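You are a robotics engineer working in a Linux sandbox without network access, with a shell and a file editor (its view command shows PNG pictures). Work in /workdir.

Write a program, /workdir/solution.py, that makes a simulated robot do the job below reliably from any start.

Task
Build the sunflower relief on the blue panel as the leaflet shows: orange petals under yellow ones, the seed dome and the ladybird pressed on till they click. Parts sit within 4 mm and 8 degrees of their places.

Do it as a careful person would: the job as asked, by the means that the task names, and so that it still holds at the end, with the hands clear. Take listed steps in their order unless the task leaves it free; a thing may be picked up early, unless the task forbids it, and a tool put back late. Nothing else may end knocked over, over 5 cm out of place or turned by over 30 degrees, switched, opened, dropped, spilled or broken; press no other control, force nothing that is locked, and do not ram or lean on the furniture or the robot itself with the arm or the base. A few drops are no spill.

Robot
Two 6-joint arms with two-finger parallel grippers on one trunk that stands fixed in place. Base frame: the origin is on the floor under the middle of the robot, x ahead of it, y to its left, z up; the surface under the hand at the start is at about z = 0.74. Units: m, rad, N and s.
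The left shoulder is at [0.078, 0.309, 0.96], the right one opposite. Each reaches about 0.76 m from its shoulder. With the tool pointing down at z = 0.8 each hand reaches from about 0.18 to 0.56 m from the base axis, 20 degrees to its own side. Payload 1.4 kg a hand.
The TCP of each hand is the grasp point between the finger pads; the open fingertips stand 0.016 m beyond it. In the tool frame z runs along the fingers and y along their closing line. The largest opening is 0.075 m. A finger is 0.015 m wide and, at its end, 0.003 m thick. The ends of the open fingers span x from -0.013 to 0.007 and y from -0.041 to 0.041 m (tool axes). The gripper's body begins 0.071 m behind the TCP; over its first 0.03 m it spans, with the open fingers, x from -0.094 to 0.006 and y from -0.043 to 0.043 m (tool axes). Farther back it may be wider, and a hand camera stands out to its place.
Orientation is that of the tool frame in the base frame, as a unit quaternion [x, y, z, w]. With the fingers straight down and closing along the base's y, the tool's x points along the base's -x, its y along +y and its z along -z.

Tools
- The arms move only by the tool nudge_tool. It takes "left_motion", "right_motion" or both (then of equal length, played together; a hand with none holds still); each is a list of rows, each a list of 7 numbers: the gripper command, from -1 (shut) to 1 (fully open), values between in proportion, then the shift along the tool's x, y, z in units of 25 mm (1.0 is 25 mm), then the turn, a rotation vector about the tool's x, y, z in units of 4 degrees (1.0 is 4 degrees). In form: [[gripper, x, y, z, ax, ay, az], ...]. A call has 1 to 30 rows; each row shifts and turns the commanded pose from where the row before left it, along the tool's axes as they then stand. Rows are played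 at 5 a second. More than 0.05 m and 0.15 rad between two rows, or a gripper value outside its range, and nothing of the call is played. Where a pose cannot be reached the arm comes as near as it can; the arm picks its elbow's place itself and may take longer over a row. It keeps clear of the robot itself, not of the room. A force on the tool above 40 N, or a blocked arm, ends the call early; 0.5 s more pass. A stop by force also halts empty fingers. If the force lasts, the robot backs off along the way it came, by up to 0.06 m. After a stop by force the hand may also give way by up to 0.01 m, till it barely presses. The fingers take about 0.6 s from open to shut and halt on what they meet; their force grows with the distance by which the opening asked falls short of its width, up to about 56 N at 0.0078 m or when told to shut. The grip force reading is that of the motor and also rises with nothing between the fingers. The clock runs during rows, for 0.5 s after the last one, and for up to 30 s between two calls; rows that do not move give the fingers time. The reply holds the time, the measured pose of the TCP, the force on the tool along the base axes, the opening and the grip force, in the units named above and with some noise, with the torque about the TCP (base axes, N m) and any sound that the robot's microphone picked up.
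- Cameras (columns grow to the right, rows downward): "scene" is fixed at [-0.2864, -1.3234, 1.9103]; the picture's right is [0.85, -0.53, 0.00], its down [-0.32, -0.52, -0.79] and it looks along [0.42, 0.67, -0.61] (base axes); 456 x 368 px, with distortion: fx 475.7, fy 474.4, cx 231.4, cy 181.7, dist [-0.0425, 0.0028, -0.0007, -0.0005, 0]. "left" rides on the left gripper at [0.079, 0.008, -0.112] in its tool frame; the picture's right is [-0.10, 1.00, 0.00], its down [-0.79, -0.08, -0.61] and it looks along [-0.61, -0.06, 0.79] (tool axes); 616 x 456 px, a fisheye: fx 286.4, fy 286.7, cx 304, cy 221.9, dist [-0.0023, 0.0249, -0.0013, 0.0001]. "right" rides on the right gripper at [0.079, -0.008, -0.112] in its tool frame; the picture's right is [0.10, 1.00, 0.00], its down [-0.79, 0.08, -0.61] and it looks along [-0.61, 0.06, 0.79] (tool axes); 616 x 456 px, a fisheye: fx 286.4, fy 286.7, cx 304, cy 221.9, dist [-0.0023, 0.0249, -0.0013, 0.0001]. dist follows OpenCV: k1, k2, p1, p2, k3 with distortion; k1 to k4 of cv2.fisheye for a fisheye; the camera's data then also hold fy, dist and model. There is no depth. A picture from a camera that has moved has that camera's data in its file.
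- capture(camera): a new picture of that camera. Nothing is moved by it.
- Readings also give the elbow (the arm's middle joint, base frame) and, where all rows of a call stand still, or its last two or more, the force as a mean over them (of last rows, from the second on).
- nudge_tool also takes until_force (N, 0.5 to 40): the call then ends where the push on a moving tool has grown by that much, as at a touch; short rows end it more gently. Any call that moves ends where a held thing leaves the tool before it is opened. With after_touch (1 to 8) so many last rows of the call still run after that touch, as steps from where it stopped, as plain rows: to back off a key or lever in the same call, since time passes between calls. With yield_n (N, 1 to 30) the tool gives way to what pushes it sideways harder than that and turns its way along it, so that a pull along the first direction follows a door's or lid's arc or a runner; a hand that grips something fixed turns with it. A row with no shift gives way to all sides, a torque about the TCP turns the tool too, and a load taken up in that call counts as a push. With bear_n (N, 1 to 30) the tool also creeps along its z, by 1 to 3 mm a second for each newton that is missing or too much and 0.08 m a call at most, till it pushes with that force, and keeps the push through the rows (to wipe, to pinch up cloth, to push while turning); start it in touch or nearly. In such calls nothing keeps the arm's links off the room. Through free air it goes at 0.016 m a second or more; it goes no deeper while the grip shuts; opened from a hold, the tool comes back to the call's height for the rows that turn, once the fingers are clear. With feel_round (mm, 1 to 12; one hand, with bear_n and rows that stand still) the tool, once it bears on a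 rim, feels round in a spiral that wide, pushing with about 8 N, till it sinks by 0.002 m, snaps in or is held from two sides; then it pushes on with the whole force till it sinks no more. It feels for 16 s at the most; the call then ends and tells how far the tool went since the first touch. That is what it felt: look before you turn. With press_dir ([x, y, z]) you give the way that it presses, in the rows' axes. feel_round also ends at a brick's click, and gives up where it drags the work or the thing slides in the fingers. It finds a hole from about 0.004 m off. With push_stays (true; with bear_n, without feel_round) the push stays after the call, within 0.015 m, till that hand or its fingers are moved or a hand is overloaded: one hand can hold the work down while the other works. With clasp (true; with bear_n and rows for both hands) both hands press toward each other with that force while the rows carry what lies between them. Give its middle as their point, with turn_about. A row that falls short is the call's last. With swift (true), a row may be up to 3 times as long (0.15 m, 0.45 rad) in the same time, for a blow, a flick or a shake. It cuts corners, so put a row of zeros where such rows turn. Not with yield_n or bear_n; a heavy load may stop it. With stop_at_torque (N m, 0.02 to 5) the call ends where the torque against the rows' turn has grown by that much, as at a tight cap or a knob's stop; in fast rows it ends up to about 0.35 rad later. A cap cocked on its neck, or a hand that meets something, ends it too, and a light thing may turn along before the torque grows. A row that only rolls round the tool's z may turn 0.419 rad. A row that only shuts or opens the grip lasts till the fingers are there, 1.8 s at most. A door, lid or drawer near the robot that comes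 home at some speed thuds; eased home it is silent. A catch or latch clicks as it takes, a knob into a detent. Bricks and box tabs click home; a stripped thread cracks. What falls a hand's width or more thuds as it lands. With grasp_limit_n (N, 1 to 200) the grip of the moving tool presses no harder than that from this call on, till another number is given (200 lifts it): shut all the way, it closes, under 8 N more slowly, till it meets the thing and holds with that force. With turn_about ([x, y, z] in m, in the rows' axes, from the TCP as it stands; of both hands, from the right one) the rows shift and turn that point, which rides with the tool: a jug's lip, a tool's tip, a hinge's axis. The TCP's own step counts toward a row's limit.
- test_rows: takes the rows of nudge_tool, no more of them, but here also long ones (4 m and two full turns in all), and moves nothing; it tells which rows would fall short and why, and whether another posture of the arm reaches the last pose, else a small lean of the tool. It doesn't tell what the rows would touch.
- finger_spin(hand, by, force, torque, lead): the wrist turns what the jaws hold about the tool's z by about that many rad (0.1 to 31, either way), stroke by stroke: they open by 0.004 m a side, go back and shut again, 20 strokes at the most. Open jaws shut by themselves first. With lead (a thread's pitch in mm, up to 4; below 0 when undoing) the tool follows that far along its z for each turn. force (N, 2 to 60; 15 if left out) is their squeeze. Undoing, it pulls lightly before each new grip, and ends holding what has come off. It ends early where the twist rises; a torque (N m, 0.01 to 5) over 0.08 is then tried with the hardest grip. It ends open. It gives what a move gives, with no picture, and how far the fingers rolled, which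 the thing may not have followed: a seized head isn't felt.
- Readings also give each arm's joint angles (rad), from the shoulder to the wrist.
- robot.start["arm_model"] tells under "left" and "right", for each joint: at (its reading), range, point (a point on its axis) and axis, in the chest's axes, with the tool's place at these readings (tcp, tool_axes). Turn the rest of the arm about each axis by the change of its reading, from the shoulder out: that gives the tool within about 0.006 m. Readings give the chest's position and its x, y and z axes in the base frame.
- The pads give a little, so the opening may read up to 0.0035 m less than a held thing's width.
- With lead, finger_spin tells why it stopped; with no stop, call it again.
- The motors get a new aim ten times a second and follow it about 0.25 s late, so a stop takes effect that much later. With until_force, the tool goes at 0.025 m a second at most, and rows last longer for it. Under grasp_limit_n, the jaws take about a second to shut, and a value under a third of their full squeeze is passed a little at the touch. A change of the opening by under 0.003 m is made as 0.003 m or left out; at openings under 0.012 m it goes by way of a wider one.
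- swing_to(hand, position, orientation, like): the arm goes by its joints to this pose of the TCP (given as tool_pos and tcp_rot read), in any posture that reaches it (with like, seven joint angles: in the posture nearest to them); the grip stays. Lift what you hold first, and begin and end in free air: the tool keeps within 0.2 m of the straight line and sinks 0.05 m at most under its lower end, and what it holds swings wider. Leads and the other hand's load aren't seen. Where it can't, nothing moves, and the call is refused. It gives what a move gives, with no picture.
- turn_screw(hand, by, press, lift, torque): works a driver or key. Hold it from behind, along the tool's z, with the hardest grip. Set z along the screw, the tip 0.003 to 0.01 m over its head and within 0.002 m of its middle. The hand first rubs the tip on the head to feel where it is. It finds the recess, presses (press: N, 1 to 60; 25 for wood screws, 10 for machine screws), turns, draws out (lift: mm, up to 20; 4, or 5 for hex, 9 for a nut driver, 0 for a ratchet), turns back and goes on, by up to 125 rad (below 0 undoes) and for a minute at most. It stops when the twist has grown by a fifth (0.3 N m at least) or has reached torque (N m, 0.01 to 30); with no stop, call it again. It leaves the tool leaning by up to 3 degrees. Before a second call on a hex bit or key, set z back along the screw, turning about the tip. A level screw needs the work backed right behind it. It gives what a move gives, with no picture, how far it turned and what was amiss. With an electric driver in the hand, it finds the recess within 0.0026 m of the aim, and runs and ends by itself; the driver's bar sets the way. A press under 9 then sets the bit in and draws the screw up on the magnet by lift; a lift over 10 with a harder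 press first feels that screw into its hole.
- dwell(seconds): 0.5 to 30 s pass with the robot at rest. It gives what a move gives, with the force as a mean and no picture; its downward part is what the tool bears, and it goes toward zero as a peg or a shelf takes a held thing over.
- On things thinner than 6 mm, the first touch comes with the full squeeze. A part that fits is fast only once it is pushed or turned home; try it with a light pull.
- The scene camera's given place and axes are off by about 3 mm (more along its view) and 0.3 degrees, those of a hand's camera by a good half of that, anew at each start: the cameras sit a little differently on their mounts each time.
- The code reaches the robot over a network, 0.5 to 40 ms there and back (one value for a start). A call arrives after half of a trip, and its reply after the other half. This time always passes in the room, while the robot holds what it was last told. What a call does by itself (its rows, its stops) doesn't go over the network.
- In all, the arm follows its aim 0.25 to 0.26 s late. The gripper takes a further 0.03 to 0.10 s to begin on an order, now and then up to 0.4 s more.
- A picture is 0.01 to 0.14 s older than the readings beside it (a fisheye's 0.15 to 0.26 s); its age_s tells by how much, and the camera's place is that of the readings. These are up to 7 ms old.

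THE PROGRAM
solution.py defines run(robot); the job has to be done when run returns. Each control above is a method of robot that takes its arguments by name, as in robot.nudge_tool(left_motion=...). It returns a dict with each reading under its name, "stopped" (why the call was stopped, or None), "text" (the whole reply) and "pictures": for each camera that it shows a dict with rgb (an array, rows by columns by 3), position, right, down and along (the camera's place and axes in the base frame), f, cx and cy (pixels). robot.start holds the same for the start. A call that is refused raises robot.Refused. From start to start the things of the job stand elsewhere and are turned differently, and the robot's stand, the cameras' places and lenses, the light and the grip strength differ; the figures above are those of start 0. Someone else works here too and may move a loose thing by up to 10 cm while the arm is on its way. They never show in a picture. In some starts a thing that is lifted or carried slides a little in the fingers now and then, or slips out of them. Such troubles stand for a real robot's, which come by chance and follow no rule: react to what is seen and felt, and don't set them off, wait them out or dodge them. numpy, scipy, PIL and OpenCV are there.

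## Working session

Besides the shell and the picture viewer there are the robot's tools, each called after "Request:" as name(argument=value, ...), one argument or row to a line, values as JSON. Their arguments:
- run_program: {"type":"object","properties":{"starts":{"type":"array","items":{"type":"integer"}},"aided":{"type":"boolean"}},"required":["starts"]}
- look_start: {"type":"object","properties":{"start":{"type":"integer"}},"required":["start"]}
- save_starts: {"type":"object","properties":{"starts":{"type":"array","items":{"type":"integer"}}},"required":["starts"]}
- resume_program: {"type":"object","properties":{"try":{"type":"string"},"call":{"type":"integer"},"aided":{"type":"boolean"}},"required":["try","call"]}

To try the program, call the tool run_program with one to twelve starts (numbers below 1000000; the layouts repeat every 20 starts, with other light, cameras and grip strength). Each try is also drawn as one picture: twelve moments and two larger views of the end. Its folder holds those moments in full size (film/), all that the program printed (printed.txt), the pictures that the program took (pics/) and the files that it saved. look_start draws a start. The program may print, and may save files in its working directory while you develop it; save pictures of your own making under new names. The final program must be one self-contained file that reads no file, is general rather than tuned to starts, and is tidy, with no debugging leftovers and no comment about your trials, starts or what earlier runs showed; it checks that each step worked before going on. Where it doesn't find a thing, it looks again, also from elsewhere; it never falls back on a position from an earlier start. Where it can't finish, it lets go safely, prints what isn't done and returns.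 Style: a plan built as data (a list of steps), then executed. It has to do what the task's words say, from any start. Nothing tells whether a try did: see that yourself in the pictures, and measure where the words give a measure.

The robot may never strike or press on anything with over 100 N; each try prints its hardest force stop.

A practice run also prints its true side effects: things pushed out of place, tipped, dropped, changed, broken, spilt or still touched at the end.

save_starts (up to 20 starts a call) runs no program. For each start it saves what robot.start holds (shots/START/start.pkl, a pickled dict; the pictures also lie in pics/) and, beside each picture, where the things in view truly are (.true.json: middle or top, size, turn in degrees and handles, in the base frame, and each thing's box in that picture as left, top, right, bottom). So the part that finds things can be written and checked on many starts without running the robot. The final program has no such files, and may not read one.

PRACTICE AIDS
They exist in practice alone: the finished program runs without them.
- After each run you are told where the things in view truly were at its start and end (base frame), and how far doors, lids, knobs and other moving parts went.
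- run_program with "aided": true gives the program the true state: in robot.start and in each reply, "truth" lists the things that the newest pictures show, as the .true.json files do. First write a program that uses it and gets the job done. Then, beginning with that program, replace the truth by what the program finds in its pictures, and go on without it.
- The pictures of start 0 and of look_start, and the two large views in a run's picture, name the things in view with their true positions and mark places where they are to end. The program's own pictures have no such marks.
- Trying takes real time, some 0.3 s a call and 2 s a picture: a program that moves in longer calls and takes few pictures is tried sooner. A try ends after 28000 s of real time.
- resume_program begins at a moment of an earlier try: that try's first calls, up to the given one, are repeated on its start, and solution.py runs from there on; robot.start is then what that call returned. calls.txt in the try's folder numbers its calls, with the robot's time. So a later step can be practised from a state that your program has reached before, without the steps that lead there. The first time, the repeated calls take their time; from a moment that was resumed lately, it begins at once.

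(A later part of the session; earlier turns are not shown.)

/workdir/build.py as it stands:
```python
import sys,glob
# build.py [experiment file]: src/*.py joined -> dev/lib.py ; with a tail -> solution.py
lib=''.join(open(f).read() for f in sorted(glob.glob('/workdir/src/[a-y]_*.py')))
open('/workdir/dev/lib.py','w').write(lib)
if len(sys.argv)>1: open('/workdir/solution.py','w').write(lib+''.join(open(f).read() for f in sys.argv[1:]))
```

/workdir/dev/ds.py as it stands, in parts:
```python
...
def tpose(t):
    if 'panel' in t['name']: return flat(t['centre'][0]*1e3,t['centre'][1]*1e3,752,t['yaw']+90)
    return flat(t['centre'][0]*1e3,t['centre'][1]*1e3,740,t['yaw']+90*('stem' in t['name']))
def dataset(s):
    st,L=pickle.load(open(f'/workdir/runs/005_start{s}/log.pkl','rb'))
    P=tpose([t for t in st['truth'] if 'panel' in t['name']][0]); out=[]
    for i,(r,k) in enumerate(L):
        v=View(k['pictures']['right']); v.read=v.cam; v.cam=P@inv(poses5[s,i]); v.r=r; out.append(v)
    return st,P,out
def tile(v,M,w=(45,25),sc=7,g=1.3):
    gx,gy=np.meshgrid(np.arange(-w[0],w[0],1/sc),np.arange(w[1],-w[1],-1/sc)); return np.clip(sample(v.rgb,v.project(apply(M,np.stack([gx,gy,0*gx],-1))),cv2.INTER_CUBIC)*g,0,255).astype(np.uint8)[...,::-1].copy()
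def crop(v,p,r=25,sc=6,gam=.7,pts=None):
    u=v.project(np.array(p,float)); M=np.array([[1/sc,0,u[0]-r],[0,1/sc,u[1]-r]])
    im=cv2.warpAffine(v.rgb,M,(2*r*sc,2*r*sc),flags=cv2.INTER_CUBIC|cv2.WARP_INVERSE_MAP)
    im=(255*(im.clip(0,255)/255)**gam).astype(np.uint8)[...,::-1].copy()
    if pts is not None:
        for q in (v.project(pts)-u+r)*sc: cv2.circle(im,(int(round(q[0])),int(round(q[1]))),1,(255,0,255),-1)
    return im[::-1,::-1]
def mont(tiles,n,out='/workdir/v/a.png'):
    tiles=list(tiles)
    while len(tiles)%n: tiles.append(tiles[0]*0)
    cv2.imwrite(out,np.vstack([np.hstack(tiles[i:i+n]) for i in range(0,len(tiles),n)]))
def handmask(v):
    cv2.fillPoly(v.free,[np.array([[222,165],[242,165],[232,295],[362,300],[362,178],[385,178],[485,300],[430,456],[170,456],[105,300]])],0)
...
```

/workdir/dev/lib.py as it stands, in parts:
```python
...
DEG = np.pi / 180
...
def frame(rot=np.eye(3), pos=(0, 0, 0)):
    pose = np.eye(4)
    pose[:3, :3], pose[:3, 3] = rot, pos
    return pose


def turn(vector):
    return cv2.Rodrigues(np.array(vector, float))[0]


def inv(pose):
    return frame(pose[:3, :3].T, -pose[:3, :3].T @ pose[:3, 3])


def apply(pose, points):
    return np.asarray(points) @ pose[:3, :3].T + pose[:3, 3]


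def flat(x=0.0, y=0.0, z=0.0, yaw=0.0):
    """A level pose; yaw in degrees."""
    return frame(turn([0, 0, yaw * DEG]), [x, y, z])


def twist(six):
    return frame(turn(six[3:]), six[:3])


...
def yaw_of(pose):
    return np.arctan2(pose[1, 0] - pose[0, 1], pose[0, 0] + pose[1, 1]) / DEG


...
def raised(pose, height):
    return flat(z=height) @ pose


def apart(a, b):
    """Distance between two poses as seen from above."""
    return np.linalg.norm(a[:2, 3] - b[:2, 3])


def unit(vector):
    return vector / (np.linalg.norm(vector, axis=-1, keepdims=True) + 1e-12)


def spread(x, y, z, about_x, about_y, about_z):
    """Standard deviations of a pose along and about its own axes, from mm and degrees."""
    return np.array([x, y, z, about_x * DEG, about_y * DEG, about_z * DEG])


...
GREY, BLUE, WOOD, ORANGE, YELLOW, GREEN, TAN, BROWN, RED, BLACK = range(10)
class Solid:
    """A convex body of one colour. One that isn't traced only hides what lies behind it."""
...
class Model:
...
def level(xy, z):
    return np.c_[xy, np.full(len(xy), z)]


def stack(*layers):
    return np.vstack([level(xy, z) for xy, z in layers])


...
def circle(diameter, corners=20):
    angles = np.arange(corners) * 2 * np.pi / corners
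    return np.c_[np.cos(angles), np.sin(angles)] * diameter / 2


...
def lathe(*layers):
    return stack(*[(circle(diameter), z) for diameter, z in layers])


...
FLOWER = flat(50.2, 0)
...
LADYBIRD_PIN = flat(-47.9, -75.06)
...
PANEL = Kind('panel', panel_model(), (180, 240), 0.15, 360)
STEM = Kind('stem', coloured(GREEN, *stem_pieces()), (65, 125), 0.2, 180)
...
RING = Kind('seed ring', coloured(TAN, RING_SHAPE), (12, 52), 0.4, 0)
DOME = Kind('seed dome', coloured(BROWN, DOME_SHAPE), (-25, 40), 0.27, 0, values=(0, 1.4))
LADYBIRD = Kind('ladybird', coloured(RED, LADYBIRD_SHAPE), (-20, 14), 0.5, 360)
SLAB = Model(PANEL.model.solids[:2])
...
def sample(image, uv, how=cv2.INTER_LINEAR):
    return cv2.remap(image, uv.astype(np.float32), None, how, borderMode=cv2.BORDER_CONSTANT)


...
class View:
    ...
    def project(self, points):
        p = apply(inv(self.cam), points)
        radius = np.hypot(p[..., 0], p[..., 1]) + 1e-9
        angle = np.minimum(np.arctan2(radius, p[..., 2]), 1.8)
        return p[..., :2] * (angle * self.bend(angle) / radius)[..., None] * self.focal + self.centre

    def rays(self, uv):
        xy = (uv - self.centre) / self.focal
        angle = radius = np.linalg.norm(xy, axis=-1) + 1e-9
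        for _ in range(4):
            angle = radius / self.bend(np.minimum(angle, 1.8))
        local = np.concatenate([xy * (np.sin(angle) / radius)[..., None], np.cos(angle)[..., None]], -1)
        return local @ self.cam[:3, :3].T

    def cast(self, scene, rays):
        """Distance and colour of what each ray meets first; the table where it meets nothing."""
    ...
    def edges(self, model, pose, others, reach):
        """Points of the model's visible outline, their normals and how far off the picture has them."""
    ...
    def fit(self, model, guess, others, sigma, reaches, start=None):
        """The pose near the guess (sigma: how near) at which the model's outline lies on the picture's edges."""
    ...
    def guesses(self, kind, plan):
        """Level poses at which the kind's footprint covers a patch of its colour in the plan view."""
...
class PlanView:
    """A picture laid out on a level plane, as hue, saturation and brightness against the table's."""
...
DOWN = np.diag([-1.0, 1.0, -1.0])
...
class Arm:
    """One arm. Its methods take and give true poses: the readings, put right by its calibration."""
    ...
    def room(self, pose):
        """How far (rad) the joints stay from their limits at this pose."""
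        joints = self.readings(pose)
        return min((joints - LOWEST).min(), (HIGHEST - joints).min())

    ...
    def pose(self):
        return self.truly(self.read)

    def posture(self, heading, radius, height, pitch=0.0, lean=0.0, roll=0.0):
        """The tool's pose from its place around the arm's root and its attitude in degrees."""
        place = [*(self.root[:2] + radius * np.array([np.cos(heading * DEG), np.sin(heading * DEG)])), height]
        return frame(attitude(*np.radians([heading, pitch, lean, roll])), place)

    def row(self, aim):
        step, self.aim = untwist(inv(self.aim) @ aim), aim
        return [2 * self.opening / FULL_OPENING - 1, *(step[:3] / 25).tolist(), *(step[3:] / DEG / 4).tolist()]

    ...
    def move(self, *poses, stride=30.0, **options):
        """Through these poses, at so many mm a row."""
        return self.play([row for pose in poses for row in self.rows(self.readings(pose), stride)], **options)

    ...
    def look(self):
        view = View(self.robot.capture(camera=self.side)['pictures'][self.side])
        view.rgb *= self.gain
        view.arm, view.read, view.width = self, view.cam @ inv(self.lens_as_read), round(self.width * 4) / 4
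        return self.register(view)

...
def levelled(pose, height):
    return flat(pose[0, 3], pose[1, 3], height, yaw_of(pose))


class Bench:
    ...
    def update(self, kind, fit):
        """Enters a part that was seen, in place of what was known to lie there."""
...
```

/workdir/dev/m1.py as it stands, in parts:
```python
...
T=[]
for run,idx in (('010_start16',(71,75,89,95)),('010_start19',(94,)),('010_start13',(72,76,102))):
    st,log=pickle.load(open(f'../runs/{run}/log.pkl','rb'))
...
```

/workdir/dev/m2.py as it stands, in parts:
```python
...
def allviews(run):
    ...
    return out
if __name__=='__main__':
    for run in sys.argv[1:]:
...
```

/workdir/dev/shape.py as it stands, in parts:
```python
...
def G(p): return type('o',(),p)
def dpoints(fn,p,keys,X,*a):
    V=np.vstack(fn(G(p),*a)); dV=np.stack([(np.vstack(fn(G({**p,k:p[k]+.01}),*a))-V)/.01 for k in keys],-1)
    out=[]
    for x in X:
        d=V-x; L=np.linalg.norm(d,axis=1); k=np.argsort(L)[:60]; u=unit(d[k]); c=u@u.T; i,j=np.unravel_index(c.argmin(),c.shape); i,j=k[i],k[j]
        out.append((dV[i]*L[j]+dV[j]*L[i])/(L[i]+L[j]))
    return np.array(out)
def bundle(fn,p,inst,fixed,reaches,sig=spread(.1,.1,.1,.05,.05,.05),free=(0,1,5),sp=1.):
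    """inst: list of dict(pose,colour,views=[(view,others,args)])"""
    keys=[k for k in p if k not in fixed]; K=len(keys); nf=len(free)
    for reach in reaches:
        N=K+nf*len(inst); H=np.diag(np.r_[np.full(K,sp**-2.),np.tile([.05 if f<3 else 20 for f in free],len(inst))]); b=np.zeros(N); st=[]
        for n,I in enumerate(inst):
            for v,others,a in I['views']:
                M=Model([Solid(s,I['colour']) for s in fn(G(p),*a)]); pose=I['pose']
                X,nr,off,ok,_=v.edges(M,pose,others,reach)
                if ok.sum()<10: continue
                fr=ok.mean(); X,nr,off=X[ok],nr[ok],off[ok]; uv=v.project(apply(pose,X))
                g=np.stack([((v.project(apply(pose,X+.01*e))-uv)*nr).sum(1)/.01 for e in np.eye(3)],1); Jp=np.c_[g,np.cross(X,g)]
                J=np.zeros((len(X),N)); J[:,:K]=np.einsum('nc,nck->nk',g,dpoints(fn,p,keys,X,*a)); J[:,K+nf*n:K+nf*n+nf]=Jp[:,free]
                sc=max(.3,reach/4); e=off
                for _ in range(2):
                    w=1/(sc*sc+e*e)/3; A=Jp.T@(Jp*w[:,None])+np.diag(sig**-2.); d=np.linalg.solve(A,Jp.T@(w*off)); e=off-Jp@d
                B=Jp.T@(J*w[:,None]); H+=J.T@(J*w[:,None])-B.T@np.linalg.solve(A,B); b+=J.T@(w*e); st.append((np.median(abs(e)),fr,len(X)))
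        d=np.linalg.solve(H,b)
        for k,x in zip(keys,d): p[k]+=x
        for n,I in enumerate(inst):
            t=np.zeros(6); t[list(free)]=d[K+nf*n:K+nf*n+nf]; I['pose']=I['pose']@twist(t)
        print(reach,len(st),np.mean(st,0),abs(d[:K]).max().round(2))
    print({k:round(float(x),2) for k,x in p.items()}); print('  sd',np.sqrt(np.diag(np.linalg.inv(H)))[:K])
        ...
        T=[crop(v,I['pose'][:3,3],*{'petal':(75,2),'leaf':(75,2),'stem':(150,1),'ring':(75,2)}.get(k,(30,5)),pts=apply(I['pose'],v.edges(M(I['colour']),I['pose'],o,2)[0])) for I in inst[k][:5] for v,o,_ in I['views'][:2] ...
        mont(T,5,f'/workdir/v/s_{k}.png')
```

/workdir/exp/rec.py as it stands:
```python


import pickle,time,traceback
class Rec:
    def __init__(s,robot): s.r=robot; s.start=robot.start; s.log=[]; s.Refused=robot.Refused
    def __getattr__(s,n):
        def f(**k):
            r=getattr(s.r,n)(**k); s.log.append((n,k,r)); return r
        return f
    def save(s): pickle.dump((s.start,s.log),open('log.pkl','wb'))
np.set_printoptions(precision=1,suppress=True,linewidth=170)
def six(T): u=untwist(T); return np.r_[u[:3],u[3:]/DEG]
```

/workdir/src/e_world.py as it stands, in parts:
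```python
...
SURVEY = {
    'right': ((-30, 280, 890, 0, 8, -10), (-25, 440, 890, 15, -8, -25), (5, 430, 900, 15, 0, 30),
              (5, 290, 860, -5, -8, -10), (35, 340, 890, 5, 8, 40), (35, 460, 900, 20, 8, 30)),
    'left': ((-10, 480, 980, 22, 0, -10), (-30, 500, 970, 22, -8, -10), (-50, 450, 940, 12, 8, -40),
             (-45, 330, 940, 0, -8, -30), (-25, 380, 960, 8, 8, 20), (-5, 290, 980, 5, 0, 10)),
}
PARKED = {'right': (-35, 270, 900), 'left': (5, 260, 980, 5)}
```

```bash
cd /workdir/dev; cat > m3.py <<'E'
from m2 import *
from shape import G,dpoints,inset
def bundle(fn,cols,p,inst,fixed,reaches,sp=1.,lines=lambda g:()):
    keys=[k for k in p if k not in fixed]; K=len(keys)+1; bias=0
    for reach in reaches:
        N=K+3*len(inst); H=np.diag(np.r_[np.full(K,sp**-2.),np.tile([.05,.05,20],len(inst))]); b=np.zeros(N); st=[]
        for n,I in enumerate(inst):
            if I.get('pinned'): H[K+3*n,K+3*n]=H[K+3*n+1,K+3*n+1]=100
            for v,others,sig,wt in I['views']:
                M=Model([Solid(s,c) for s,c in zip(fn(G(p)),cols)]); pose=I['pose']
                X,nr,off,ok,cc=v.edges(M,pose,others,reach)
                if ok.sum()<10: continue
                fr=ok.mean(); X,nr,off,cc=X[ok],nr[ok],off[ok],cc[ok]; uv=v.project(apply(pose,X))
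                g=np.stack([((v.project(apply(pose,X+.01*e))-uv)*nr).sum(1)/.01 for e in np.eye(3)],1); Jp=np.c_[g,np.cross(X,g)]
                J=np.zeros((len(X),N)); J[:,:K-1]=np.einsum('nc,nck->nk',g,dpoints(fn,p,keys,X)); J[:,K+3*n:K+3*n+3]=Jp[:,[0,1,5]]
                J[:,K-1]=((cc[:,0]==cols[0])*1.-(cc[:,1]==cols[0]))*(cc==GREY).any(1); off=off-bias*J[:,K-1]
                sc=max(.3,reach/4); e=off
                for _ in range(2):
                    w=wt/(sc*sc+e*e)/3; A=Jp.T@(Jp*w[:,None])+np.diag(sig**-2.); d=np.linalg.solve(A,Jp.T@(w*off)); e=off-Jp@d
                B=Jp.T@(J*w[:,None]); H+=J.T@(J*w[:,None])-B.T@np.linalg.solve(A,B); b+=J.T@(w*e); st.append((np.median(abs(e)),fr,len(X)))
        d=np.linalg.solve(H,b); bias+=d[K-1]
        for k,x in zip(keys,d): p[k]+=x
        for n,I in enumerate(inst):
            t=np.zeros(6); t[[0,1,5]]=d[K+3*n:K+3*n+3]; I['pose']=I['pose']@twist(t)
        print(reach,len(st),np.mean(st,0),abs(d[:K]).max().round(2),'bias',round(bias,2))
    print({k:round(float(x),2) for k,x in p.items()}); print('  sd',np.sqrt(np.diag(np.linalg.inv(H)))[:K])
    return M
def stem(g):
    t=np.linspace(0,1,13); m=np.c_[g.l*(t-.5),g.a*np.sin(2*np.pi*t)]; out=[]
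    n=unit(np.c_[-g.k*g.a*2*np.pi*np.cos(2*np.pi*t)/g.l,1+0*t]); 
    for i in range(12):
        q=lambda w,e: np.array([m[i]-w*n[i]+[e*(i==0),0],m[i+1]-w*n[i+1]-[e*(i==11),0],m[i+1]+w*n[i+1]-[e*(i==11),0],m[i]+w*n[i]+[e*(i==0),0]])
        out.append(stack((q(g.w/2,0),0),(q(g.w/2,0),g.zs),(q(g.w/2-g.ins,g.ins),g.z)))
    return out
P_stem=dict(l=131.5,a=2.93,w=12.7,zs=7,ins=.5,z=8.2,k=0.)
def ring(g): return [stack((circle(g.d-2*g.bi,32),0),(circle(g.d,32),1),(circle(g.d,32),g.zs),(circle(g.d-2*g.ins,32),g.z))]
P_ring=dict(d=58,zs=7,ins=1,z=8,bi=.5)
def dome(g): return [lathe((g.d0,0),(g.d1,g.z1),(g.d1*.9,g.z2),(g.d1*.7,g.z3),(g.d1*.35,g.z4))]
P_dome=dict(d0=34,d1=34,z1=8.3,z2=12,z3=14.3,z4=16.5)
def ball(c,r):
    return lathe((.02,-1),(1.41,-.71),(2,0),(1.41,.71),(.02,1))[::2]*r+c
def lady(g):
    body=lathe((g.s0,0),(1,g.z1),(.9,g.z2),(.7,g.z3),(.35,g.z4))*[g.l,g.w,1]+[g.x,0,0]
    head=lathe((1.4,-.7),(2,0),(1.8,.44),(1.3,.76),(.6,.95))*[g.hl,g.hw,g.hh]+[g.hx,0,g.hz]
    spots=[ball([x,s*y,z],[g.r,g.r,g.r]) for x,y,z in ((g.x1,g.y1,g.u1),(g.x2,g.y2,g.u2),(g.x3,g.y3,g.u3)) for s in (1,-1)]
    return [body,head]+spots
P_lady=dict(l=24.5,w=21.5,s0=.95,z1=5.7,z2=9.7,z3=12.6,z4=14.7,x=0.,hl=4.,hw=5.5,hh=4.5,hx=10.5,hz=5.,r=1.5,x1=-5.5,y1=5.3,u1=11.5,x2=-1,y2=9.3,u2=7.5,x3=5.3,y3=6,u3=11.)
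tight=spread(.1,.1,.1,.05,.05,.05)
def instances(k):
    pos={16:[(255,-399,0),(449,-543,-40),(561,-326,0)],8:[(469,-266,0),(423,-400,130),(394,-302,0)],5:[(412,-530,0),(515,-465,0),(618,-495,0)],6:[(358,-408,0),(519,-494,-45),(444,-372,0)]}
    out=[]
    for s in pos:
        st,P,V=dataset(s)
        for v in V: handmask(v)
        th={t['name'].split()[1]:tpose(t) for t in st['truth'] if not(s==5 and 'stem' in t['name'])}
        th.update({k:flat(p[0],p[1],740,p[2]) for k,p in zip(['dome','lady','ring'],pos[s])})
        if k not in th: continue
        M=th[k]
        vs=[(np.linalg.norm(v.cam[:3,3]-M[:3,3]),v) for v in V if sample(v.free,v.project(apply(M,level(circle(40),5)))[None],0).min()>0]
        vs=[(v,[(PANEL.model,P)],tight,1) for d,v in sorted(vs,key=lambda x:x[0])[:8] if d<330]
        if len(vs)>1: out.append(dict(pose=M,views=vs))
    return out
SEATS={'stem':flat(-83.08,0),'ring':FLOWER@flat(z=17.2),'dome':FLOWER@flat(z=25.4),'lady':LADYBIRD_PIN}
def seated(run,i,k,built,yaw=0):
    v=allviews(run)[i]; K={'stem':STEM,'ring':RING,'dome':DOME,'lady':LADYBIRD}
    f=v.fit(PANEL.model,v.panel,[v.hand]+[(K[b].model,v.panel@SEATS[b]) for b in built+[k]],spread(2,2,2,1,1,1),(4,2,2)); print(run,i,f.support)
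    return dict(pose=f.pose@SEATS[k]@flat(yaw=yaw),views=[(v,[v.hand,(PANEL.model,f.pose)]+[(K[b].model,f.pose@SEATS[b]) for b in built],tight,3)],pinned=k!='stem')
if __name__=='__main__':
    k=sys.argv[1]; inst=instances(k)
    extra={'stem':[('010_start16',45,[]),('010_start19',47,[]),('010_start13',47,[]),('010_start16',96,[]),('010_start13',103,[]),('010_start19',67,[]),('010_start13',69,[])],'ring':[('010_start19',67,['stem']),('010_start13',69,['stem']),('010_start13',103,['stem'])],'dome':[('010_start19',93,['stem','ring'])]}[k]
    inst=[seated(r,i,k,b) for r,i,b in extra]+inst
    M=bundle(globals()[k],[{'stem':GREEN,'ring':TAN,'dome':BROWN}[k]]*20,globals()['P_'+k],inst,[],[5,4,3,2,2,2],sp=.7)
    T=[crop(v,I['pose'][:3,3],*{'stem':(150,1),'ring':(75,2)}.get(k,(50,3)),pts=apply(I['pose'],v.edges(M,I['pose'],o,2)[0])) for I in inst[:8] for v,o,*_ in I['views'][:1]]
    mont(T,4,f'/workdir/v/s_{k}.png')
E
python m3.py stem & (python m3.py ring; python m3.py dome) > /tmp/o2; wait; cat /tmp/o2
```

```text
010_start16 45 0.9311224489795918
010_start19 47 0.9061662198391421
010_start13 47 0.9285714285714286
010_start16 96 0.9170403587443946
010_start13 103 0.9041394335511983
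010_start19 67 0.6451187335092349
010_start13 69 0.6482939632545932
5 31 [  0.36   0.98 121.94] 0.51 bias -0.16
4 31 [  0.19   0.98 122.35] 0.18 bias -0.18
3 31 [  0.19   0.98 122.06] 0.15 bias -0.18
2 31 [  0.18   0.98 122.29] 0.06 bias -0.16
2 31 [  0.17   0.98 122.39] 0.03 bias -0.15
2 31 [  0.17   0.98 122.52] 0.01 bias -0.15
{'l': 131.81, 'a': 2.93, 'w': 12.96, 'zs': 7.12, 'ins': 0.76, 'z': 8.5, 'k': 0.01}
  sd [0.09 0.02 0.03 0.11 0.09 0.12 0.05 0.03]
010_start19 67 0.9627450980392157
010_start13 69 0.9592233009708738
010_start13 103 0.9041394335511983
5 23 [ 0.88  0.99 70.04] 0.28 bias -0.13
4 23 [ 0.26  0.99 70.7 ] 0.08 bias -0.17
3 23 [ 0.22  0.99 70.57] 0.07 bias -0.19
2 23 [ 0.22  0.98 70.39] 0.07 bias -0.22
2 23 [ 0.21  0.99 70.65] 0.04 bias -0.23
2 23 [ 0.22  0.99 70.57] 0.03 bias -0.24
{'d': 58.08, 'zs': 7.06, 'ins': 0.98, 'z': 8.42, 'bi': 0.25}
  sd [0.09 0.15 0.2  0.17 0.07 0.05]
010_start19 93 0.966796875
5 25 [ 0.8   0.97 49.12] 0.4 bias -0.26
4 25 [ 0.24  0.96 48.96] 0.1 bias -0.31
3 25 [ 0.22  0.97 49.2 ] 0.03 bias -0.31
2 25 [ 0.22  0.97 49.2 ] 0.07 bias -0.26
2 25 [ 0.22  0.97 49.04] 0.04 bias -0.25
2 25 [ 0.21  0.97 49.28] 0.02 bias -0.25
{'d0': 33.91, 'd1': 34.41, 'z1': 8.37, 'z2': 12.03, 'z3': 14.43, 'z4': 16.5}
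  sd [0.13 0.14 0.24 0.11 0.13 0.7  0.07]
```

```bash
cd /workdir/dev; grep -E "^[a-z]|left" ../runs/009_start16/printed.txt ../runs/009_start19/printed.txt | cut -c1-150; grep -n "seats=" -A3 ../exp/e2.py | cut -c1-300
```

```text
../runs/009_start16/printed.txt:orange petal 0.3 0 0
../runs/009_start16/printed.txt:  left [ 0.1 -0.4 -0.3 -0.3  0.9 -0.5] 0.95
../runs/009_start16/printed.txt:orange petal 0.3 180 0
../runs/009_start16/printed.txt:  left [ 0.  -1.1  0.7  0.2 -1.9 -2.4] 0.9
../runs/009_start16/printed.txt:orange petal 0.3 0 0
../runs/009_start16/printed.txt:  left [ 0.1  0.4  0.5 -1.2  2.2  0.6] 0.99
../runs/009_start19/printed.txt:leaf 0.1 180 -15
../runs/009_start19/printed.txt:  left [ 0.6  0.4  0.   0.3 -0.8 -0.1] 0.98
../runs/009_start19/printed.txt:orange petal 0.3 0 0
../runs/009_start19/printed.txt:  left [ 0.3 -0.2 -0.6 -0.4  1.1 -0.3] 0.98
../runs/009_start19/printed.txt:orange petal 0.3 180 0
../runs/009_start19/printed.txt:  left [ 0.5  0.2  0.6 -0.4 -1.8  0. ] 0.88
../runs/009_start19/printed.txt:orange petal 0.3 0 0
../runs/009_start19/printed.txt:not seen
68:    seats=[(LEAF,a@flat(24.56),8) for a in LEAF_TABS]+[(ORANGE_PETAL,FLOWER@flat(yaw=a)@flat(53),8) for a in (30,150,90)]
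69-    for kind,seat,top in seats:
70-        c=[(min(R.room(t.pose@g),R.room(B.panel.pose@seat@g),.3)-abs(tilt)*.005,t,g,turned,tilt) for t in B.loose if t.kind is kind for turned in (0,180) for tilt in range(-30,31,5) for g in [grip(kind,turned,tilt)]]
71-        if not c: continue
```

```bash
cd /workdir/dev; cat > m4.py <<'E'
from m3 import *
cols=[RED]+[BLACK]*7
mk=lambda: Model([Solid(s,c) for s,c in zip(lady(G(P_lady)),cols)])
def agree(v,M,pose,others):
    u=v.project(apply(pose,[0,0,7.])); g=np.stack(np.meshgrid(np.arange(-34,35.),np.arange(-34,35.)),-1)+u
    c=v.cast([(M,pose)],v.rays(g).reshape(-1,3))[1].reshape(69,69); rgb=sample(v.rgb,g); red=(rgb[...,0]-rgb[...,1]).clip(0)
    red=(red/np.percentile(red[c==RED],60)).clip(0,1); return 1-abs(red-(c==RED))[c!=GREY].mean()
def best(v,P,others,sig):
    M=mk(); out=[]
    for y in range(0,360,20):
        f=v.fit(M,P@flat(yaw=y),others,sig,(5,3,2)); out.append((agree(v,M,f.pose,others),f.support,y,f.pose))
    out.sort(key=lambda o:-o[0]); print([(round(a,2),round(s,2),round(yaw_of(p))) for a,s,y,p in out[:5]]); return out[0][3]
inst=[]
for run,i in (('010_start16',96),('010_start13',103)):
    I=seated(run,i,'lady',['stem']); v,o,*_=I['views'][0]; I['pose']=I['pose']@flat(yaw=yaw_of(inv(I['pose'])@best(v,I['pose'],o,spread(1,1,.5,.2,.2,10)))); inst.append(I)
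for run,i in (('010_start16',72),('010_start19',95),('010_start13',73)):
    V=allviews(run); v=V[i]; P=[P for n,P,c in V['things'] if n=='ladybird'][0]
    P=v.fit(LADYBIRD.model,P,[v.hand],spread(6,6,2,.3,.3,1),(10,7,4,2)).pose
    inst.append(dict(pose=best(v,P,[v.hand],spread(2,2,2,.3,.3,10)),views=[(v,[v.hand],spread(1,1,2,.7,.7,.1),2)]))
for I in instances('lady'):
    v,o,*_=I['views'][0]; P=v.fit(LADYBIRD.model,I['pose'],o,spread(6,6,.2,.1,.1,1),(7,4,2)).pose; I['pose']=levelled(best(v,P,o,spread(2,2,.2,.1,.1,10)),740); inst.append(I)
M=bundle(lady,cols,P_lady,inst,[],[4,3,3,2,2,2,2,2],sp=.7)
T=[crop(v,apply(I['pose'],[0,0,7.]),40,4,pts=apply(I['pose'],v.edges(M,I['pose'],o,2)[0])) for I in inst for v,o,*_ in I['views'][:2]]
mont(T[:12],4)
E
python m4.py
```

```text
010_start16 96 0.9467592592592593
[(np.float32(0.83), 0.9, -1), (np.float32(0.83), 0.84, -8), (np.float32(0.82), 0.82, 4), (np.float32(0.82), 0.28, -106), (np.float32(0.81), 0.43, 128)]
010_start13 103 0.9325842696629213
[(np.float32(0.85), 0.87, 148), (np.float32(0.84), 0.78, 156), (np.float32(0.82), 0.4, -120), (np.float32(0.82), 0.63, 133), (np.float32(0.8), 0.37, -104)]
[(np.float32(0.85), 0.8, -65), (np.float32(0.84), 0.28, 20), (np.float32(0.84), 0.7, -76), (np.float32(0.84), 0.7, -53), (np.float32(0.83), 0.38, -168)]
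[(np.float32(0.76), 0.0, 79), (np.float32(0.74), 0.0, 99), (np.float32(0.7), 0.0, 59), (np.float32(0.7), 0.0, -81), (np.float32(0.69), 0.0, 39)]
[(np.float32(0.83), 0.77, 149), (np.float32(0.82), 0.64, 142), (np.float32(0.8), 0.47, -115), (np.float32(0.8), 0.61, -27), (np.float32(0.8), 0.43, -88)]
[(np.float32(0.85), 0.74, -76), (np.float32(0.84), 0.69, 93), (np.float32(0.83), 0.69, -85), (np.float32(0.83), 0.66, -61), (np.float32(0.82), 0.49, -39)]
[(np.float32(0.86), 0.95, 3), (np.float32(0.85), 0.97, 14), (np.float32(0.84), 0.91, -15), (np.float32(0.84), 0.91, 29), (np.float32(0.83), 0.58, -101)]
4 15 [ 0.38  0.97 31.13] 0.52 bias -0.03
3 15 [ 0.31  0.97 31.4 ] 0.45 bias -0.07
3 15 [ 0.24  0.95 30.4 ] 0.31 bias -0.06
2 15 [ 0.23  0.96 30.47] 0.46 bias -0.06
2 15 [ 0.23  0.94 29.73] 0.43 bias -0.09
2 15 [ 0.23  0.93 29.47] 0.43 bias -0.1
2 15 [ 0.23  0.94 30.13] 0.45 bias -0.1
2 15 [ 0.23  0.95 30.27] 0.29 bias -0.11
{'l': 24.55, 'w': 21.37, 's0': 0.95, 'z1': 7.01, 'z2': 10.65, 'z3': 12.81, 'z4': 14.99, 'x': -0.43, 'hl': 4.27, 'hw': 6.3, 'hh': 6.24, 'hx': 10.18, 'hz': 2.66, 'r': 1.36, 'x1': -5.6, 'y1': 5.42, 'u1': 11.68, 'x2': -1.52, 'y2': 9.51, 'u2': 7.88, 'x3': 5.15, 'y3': 5.92, 'u3': 11.94}
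  sd [0.21 0.14 0.01 0.38 0.21 0.26 0.34 0.13 0.48 0.25 0.6  0.42 0.42 0.21 0.68 0.67 0.62 0.44 0.39 0.52 0.34 0.35 0.56 0.09]
```

View /workdir/v/a.png

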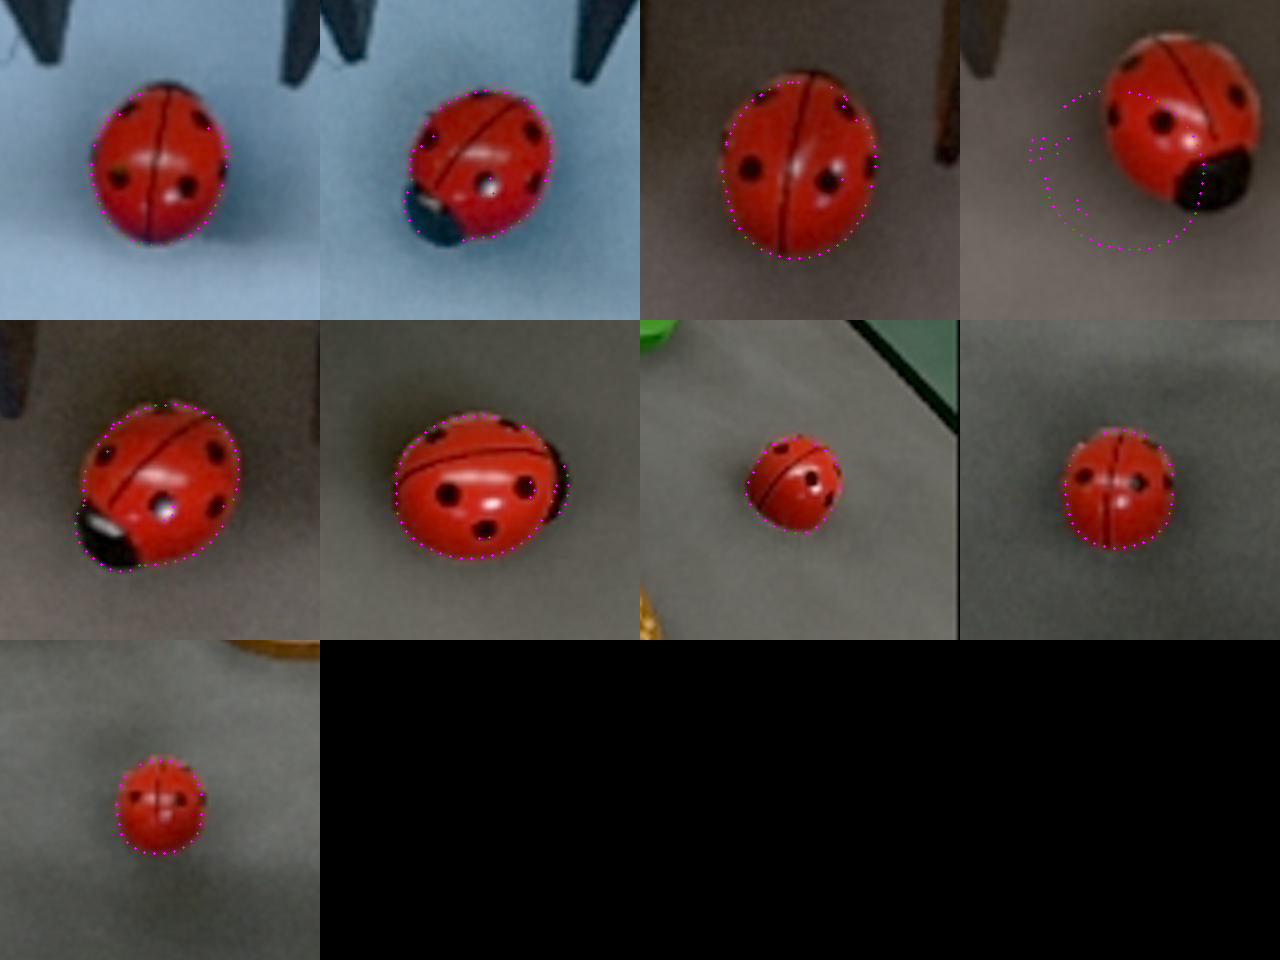

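```bash
cd /workdir/dev; cat > m5.py <<'E'
from m3 import *
from scipy.optimize import minimize
def shape(g):
    body=lathe((g.s0,0),(1,g.z1),(.9,g.z2),(.7,g.z3),(.35,g.z4))*[g.l,g.w,1]+[g.x,0,0]
    head=lathe((1.8,0),(2,3),(1.8,6),(1.3,8),(.6,9.2))*[g.hl,g.hw,g.hh]+[g.hx,0,0]
    return [body,head]
p={'l': 24.55, 'w': 21.37, 's0': 0.95, 'z1': 6., 'z2': 10, 'z3': 12.7, 'z4': 14.9, 'x': -0.3, 'hl': 4.3, 'hw': 6.3, 'hh': 1., 'hx': 10.2}
mk=lambda: Model([Solid(s,c) for s,c in zip(shape(G(p)),(RED,BLACK))])
def surf(xy):
    xy=np.asarray(xy,float); r=np.hypot((xy[...,0]-p['x'])/p['l']*2,xy[...,1]/p['w']*2)
    return np.concatenate([xy,np.interp(r,[0,.35,.7,.9,1],[p['z4']+.4,p['z4'],p['z3'],p['z2'],p['z1']])[...,None]],-1)
def red(v,X): rgb=sample(v.rgb,v.project(X),cv2.INTER_CUBIC); return rgb[...,0]
def liney(v,P):
    X=surf(np.stack(np.meshgrid(np.arange(-11,8,.5),[-1.2,0,1.2]),-1)); e=apply(inv(P),v.cam[:3,3]); ok=(unit(X[1]-[0,0,3])*unit(e-X[1])).sum(-1)>.3
    r=np.log(red(v,apply(P,X))+10); return (np.minimum(r[0],r[2])-r[1])[ok].mean()
inst=[]
for run,i,y in (('010_start16',96,0),('010_start13',103,148)):
    I=seated(run,i,'lady',['stem']); I['pose']=levelled(I['pose'],0)@flat(yaw=0) if 0 else I['pose']@flat(yaw=y-yaw_of(I['pose'])); inst.append(I)
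for run,i,y in (('010_start16',72,-65),('010_start19',95,180),('010_start13',73,149)):
    V=allviews(run); v=V[i]; P=[P for n,P,c in V['things'] if n=='ladybird'][0]
    P=raised(min(v.guesses(LADYBIRD,PlanView(v,[v.hand],747,2.)),key=lambda g:apart(g,P)),740)
    inst.append(dict(pose=flat(*P[:3,3],y),views=[(v,[v.hand],spread(1,1,2,.7,.7,.1),2)]))
for I,y in zip(instances('lady'),(-70,0,0)):
    v,o,*_=I['views'][0]; P=v.fit(LADYBIRD.model,I['pose'],o,spread(6,6,.2,.1,.1,1),(7,4,2)).pose; I['pose']=flat(*P[:2,3],740,y); inst.append(I)
for it in range(3):
    M=mk()
    for I in inst:
        v,o,sg,_=I['views'][0]; best=[]
        for y in np.arange(-45,46,3)/(1+2*it):
            P=v.fit(M,I['pose']@flat(yaw=y),o,spread(3,3,.1,.1,.1,.05),(7,3,2)[it>0:]).pose; best.append((liney(v,P),y,P))
        s,y,P=max(best,key=lambda b:b[0]); print(round(s,2),round(yaw_of(P)),end='; '); I['free']=P; I['pose']=I['pose']@flat(yaw=y) if I.get('pinned') else P
    print()
    keep=[yaw_of(I['pose']) for I in inst]
    if it<2: M=bundle(shape,(RED,BLACK),p,inst,[],[3,2,2],sp=.5)
    for I,y in zip(inst,keep): I['pose']=I['pose']@flat(yaw=y-yaw_of(I['pose']))
T=[]
for I in inst:
    v,o,*_=I['views'][0]; gx,gy=np.meshgrid(np.arange(-16,16,.1),np.arange(16,-16,-.1)); im=sample(v.rgb,v.project(apply(I['free'],surf(np.stack([gx,gy],-1)))),cv2.INTER_CUBIC)
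    im=(255*(im.clip(0,255)/255)**.6).astype(np.uint8)[...,::-1].copy(); im[10::50,::3]=255; im[::3,10::50]=255; T.append(im)
T+=[crop(v,apply(I['free'],[0,0,7.]),40,4,pts=apply(I['free'],v.edges(M,I['free'],o,2)[0])) for I in inst[:4] for v,o,*_ in I['views'][:1]]
mont(T,4); pickle.dump([(I['free']) for I in inst],open('/tmp/lady.pkl','wb'))
E
python m5.py
```

```text
010_start16 96 0.9467592592592593
010_start13 103 0.9325842696629213
0.3 -3; 0.26 148; 0.28 -68; 0.18 -135; 0.26 152; 0.29 -79; 0.25 0; 
3 16 [ 0.38  0.97 32.25] 0.38 bias -0.03
2 16 [ 0.28  0.97 33.  ] 0.29 bias -0.05
2 16 [ 0.26  0.97 33.12] 0.17 bias -0.06
{'l': 24.59, 'w': 21.5, 's0': 0.94, 'z1': 6.82, 'z2': 10.51, 'z3': 12.79, 'z4': 14.93, 'x': -0.47, 'hl': 4.35, 'hw': 6.19, 'hh': 1.08, 'hx': 9.9}
  sd [0.2  0.12 0.01 0.33 0.19 0.22 0.31 0.12 0.36 0.17 0.06 0.31 0.08]
0.3 -3; 0.24 149; 0.28 -65; 0.18 -134; 0.26 152; 0.31 -78; 0.24 0; 
3 16 [ 0.33  0.97 32.69] 0.11 bias -0.05
2 16 [ 0.28  0.97 33.  ] 0.06 bias -0.05
2 16 [ 0.24  0.97 32.94] 0.06 bias -0.05
{'l': 24.47, 'w': 21.46, 's0': 0.95, 'z1': 6.92, 'z2': 10.55, 'z3': 12.71, 'z4': 14.9, 'x': -0.47, 'hl': 4.45, 'hw': 6.23, 'hh': 1.07, 'hx': 9.81}
  sd [0.2  0.13 0.01 0.32 0.19 0.22 0.31 0.13 0.37 0.18 0.05 0.32 0.08]
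0.3 -3; 0.24 149; 0.29 -66; 0.18 -134; 0.27 153; 0.31 -78; 0.24 -1; 
```

View /workdir/v/a.png

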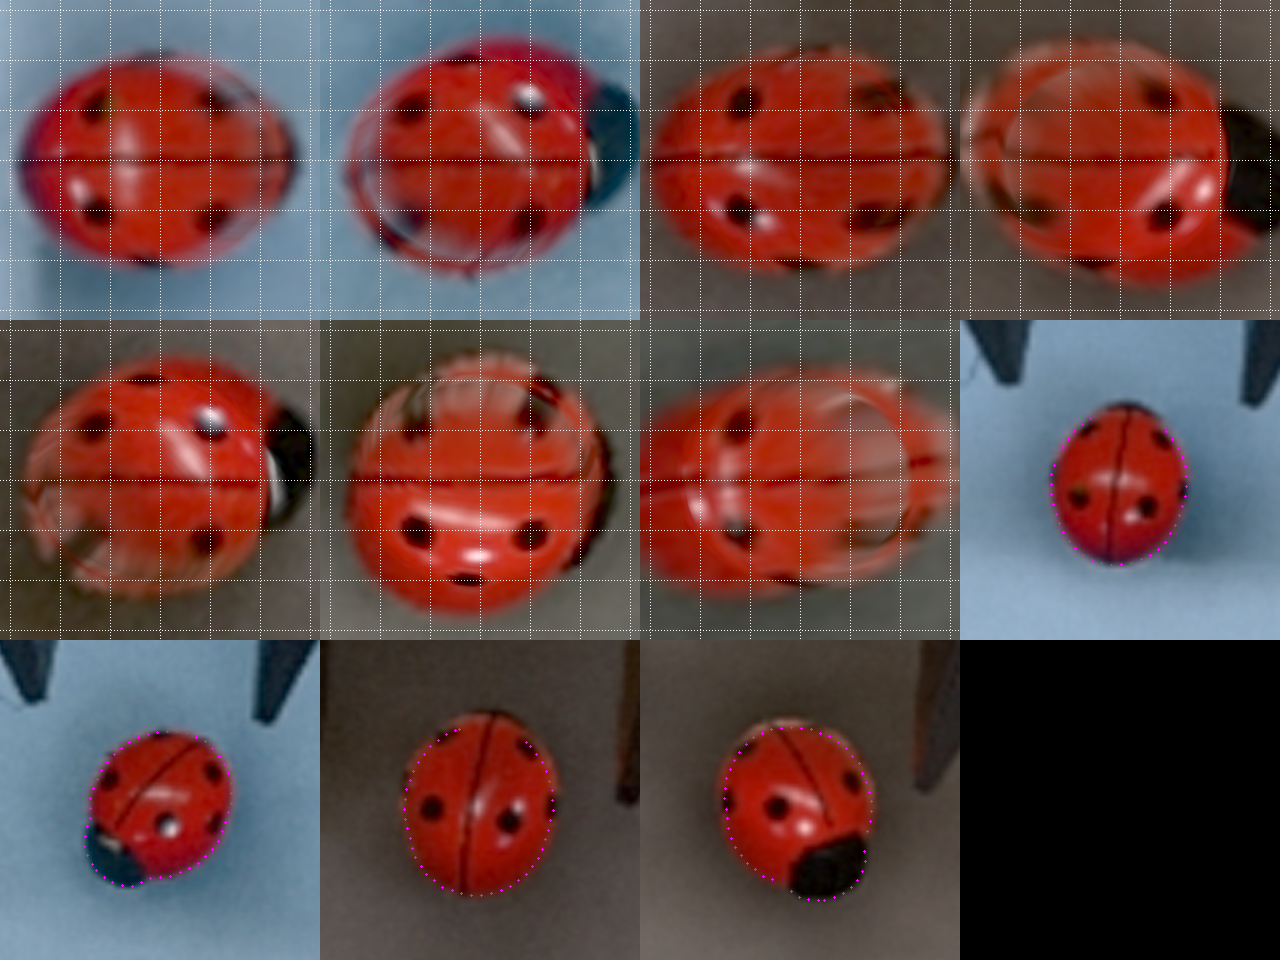

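```bash
cd /workdir; python - <<'E'
import re
p='src/e_world.py'; s=open(p).read()
s=s.replace("'right': ((-30, 280, 890, 0, 8, -10), (-25, 440","'right': ((-55, 260, 890, 0, 8, -10), (-25, 300, 890, 0, -8, 10), (-25, 440")
open(p,'w').write(s)
E
cat > exp/e4.py <<'E'
def job(robot):
    R,L=arms=[Arm(robot,s) for s in ('right','left')]
    for arm in arms:
        for p in SURVEY[arm.side]:
            ok=arm.move(arm.posture(*p)); arm.look()
            if not ok: print('stopped',p,arm.reply['stopped'])
        arm.move(arm.posture(*PARKED[arm.side]))
    P=[t for t in robot.start['truth'] if 'panel' in t['name']]
    if P and abs(P[0]['centre'][0]-.495)<.003 and abs(P[0]['centre'][1]+.189)<.003:
        R.move(R.posture(0,280,860)); aim=R.aim; said=set()
        for z in (756,800):
          for yaw in (0,-90):
            for y in (-520,-440,-360,-250,0):
                out=[]
                for x in range(110,280,20):
                    T=frame(turn([0,0,yaw*DEG])@DOWN,[x,y,z]); R.aim=aim
                    if R.room(T)<0: out.append('J'); continue
                    r=robot.test_rows(right_motion=[R.row(T)]); f=r.get('right hand would fall short'); out.append('x' if f else '.')
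                    if f and len(said)<4 and str(f)[:60] not in said: said.add(str(f)[:60]); print(r['text'][:400])
                print(z,yaw,y,''.join(out))
def run(robot):
    robot=Rec(robot)
    try: job(robot)
    except Exception: print(traceback.format_exc())
    robot.save()
E
python build.py exp/rec.py exp/e4.py
```

```text
(no output)
```

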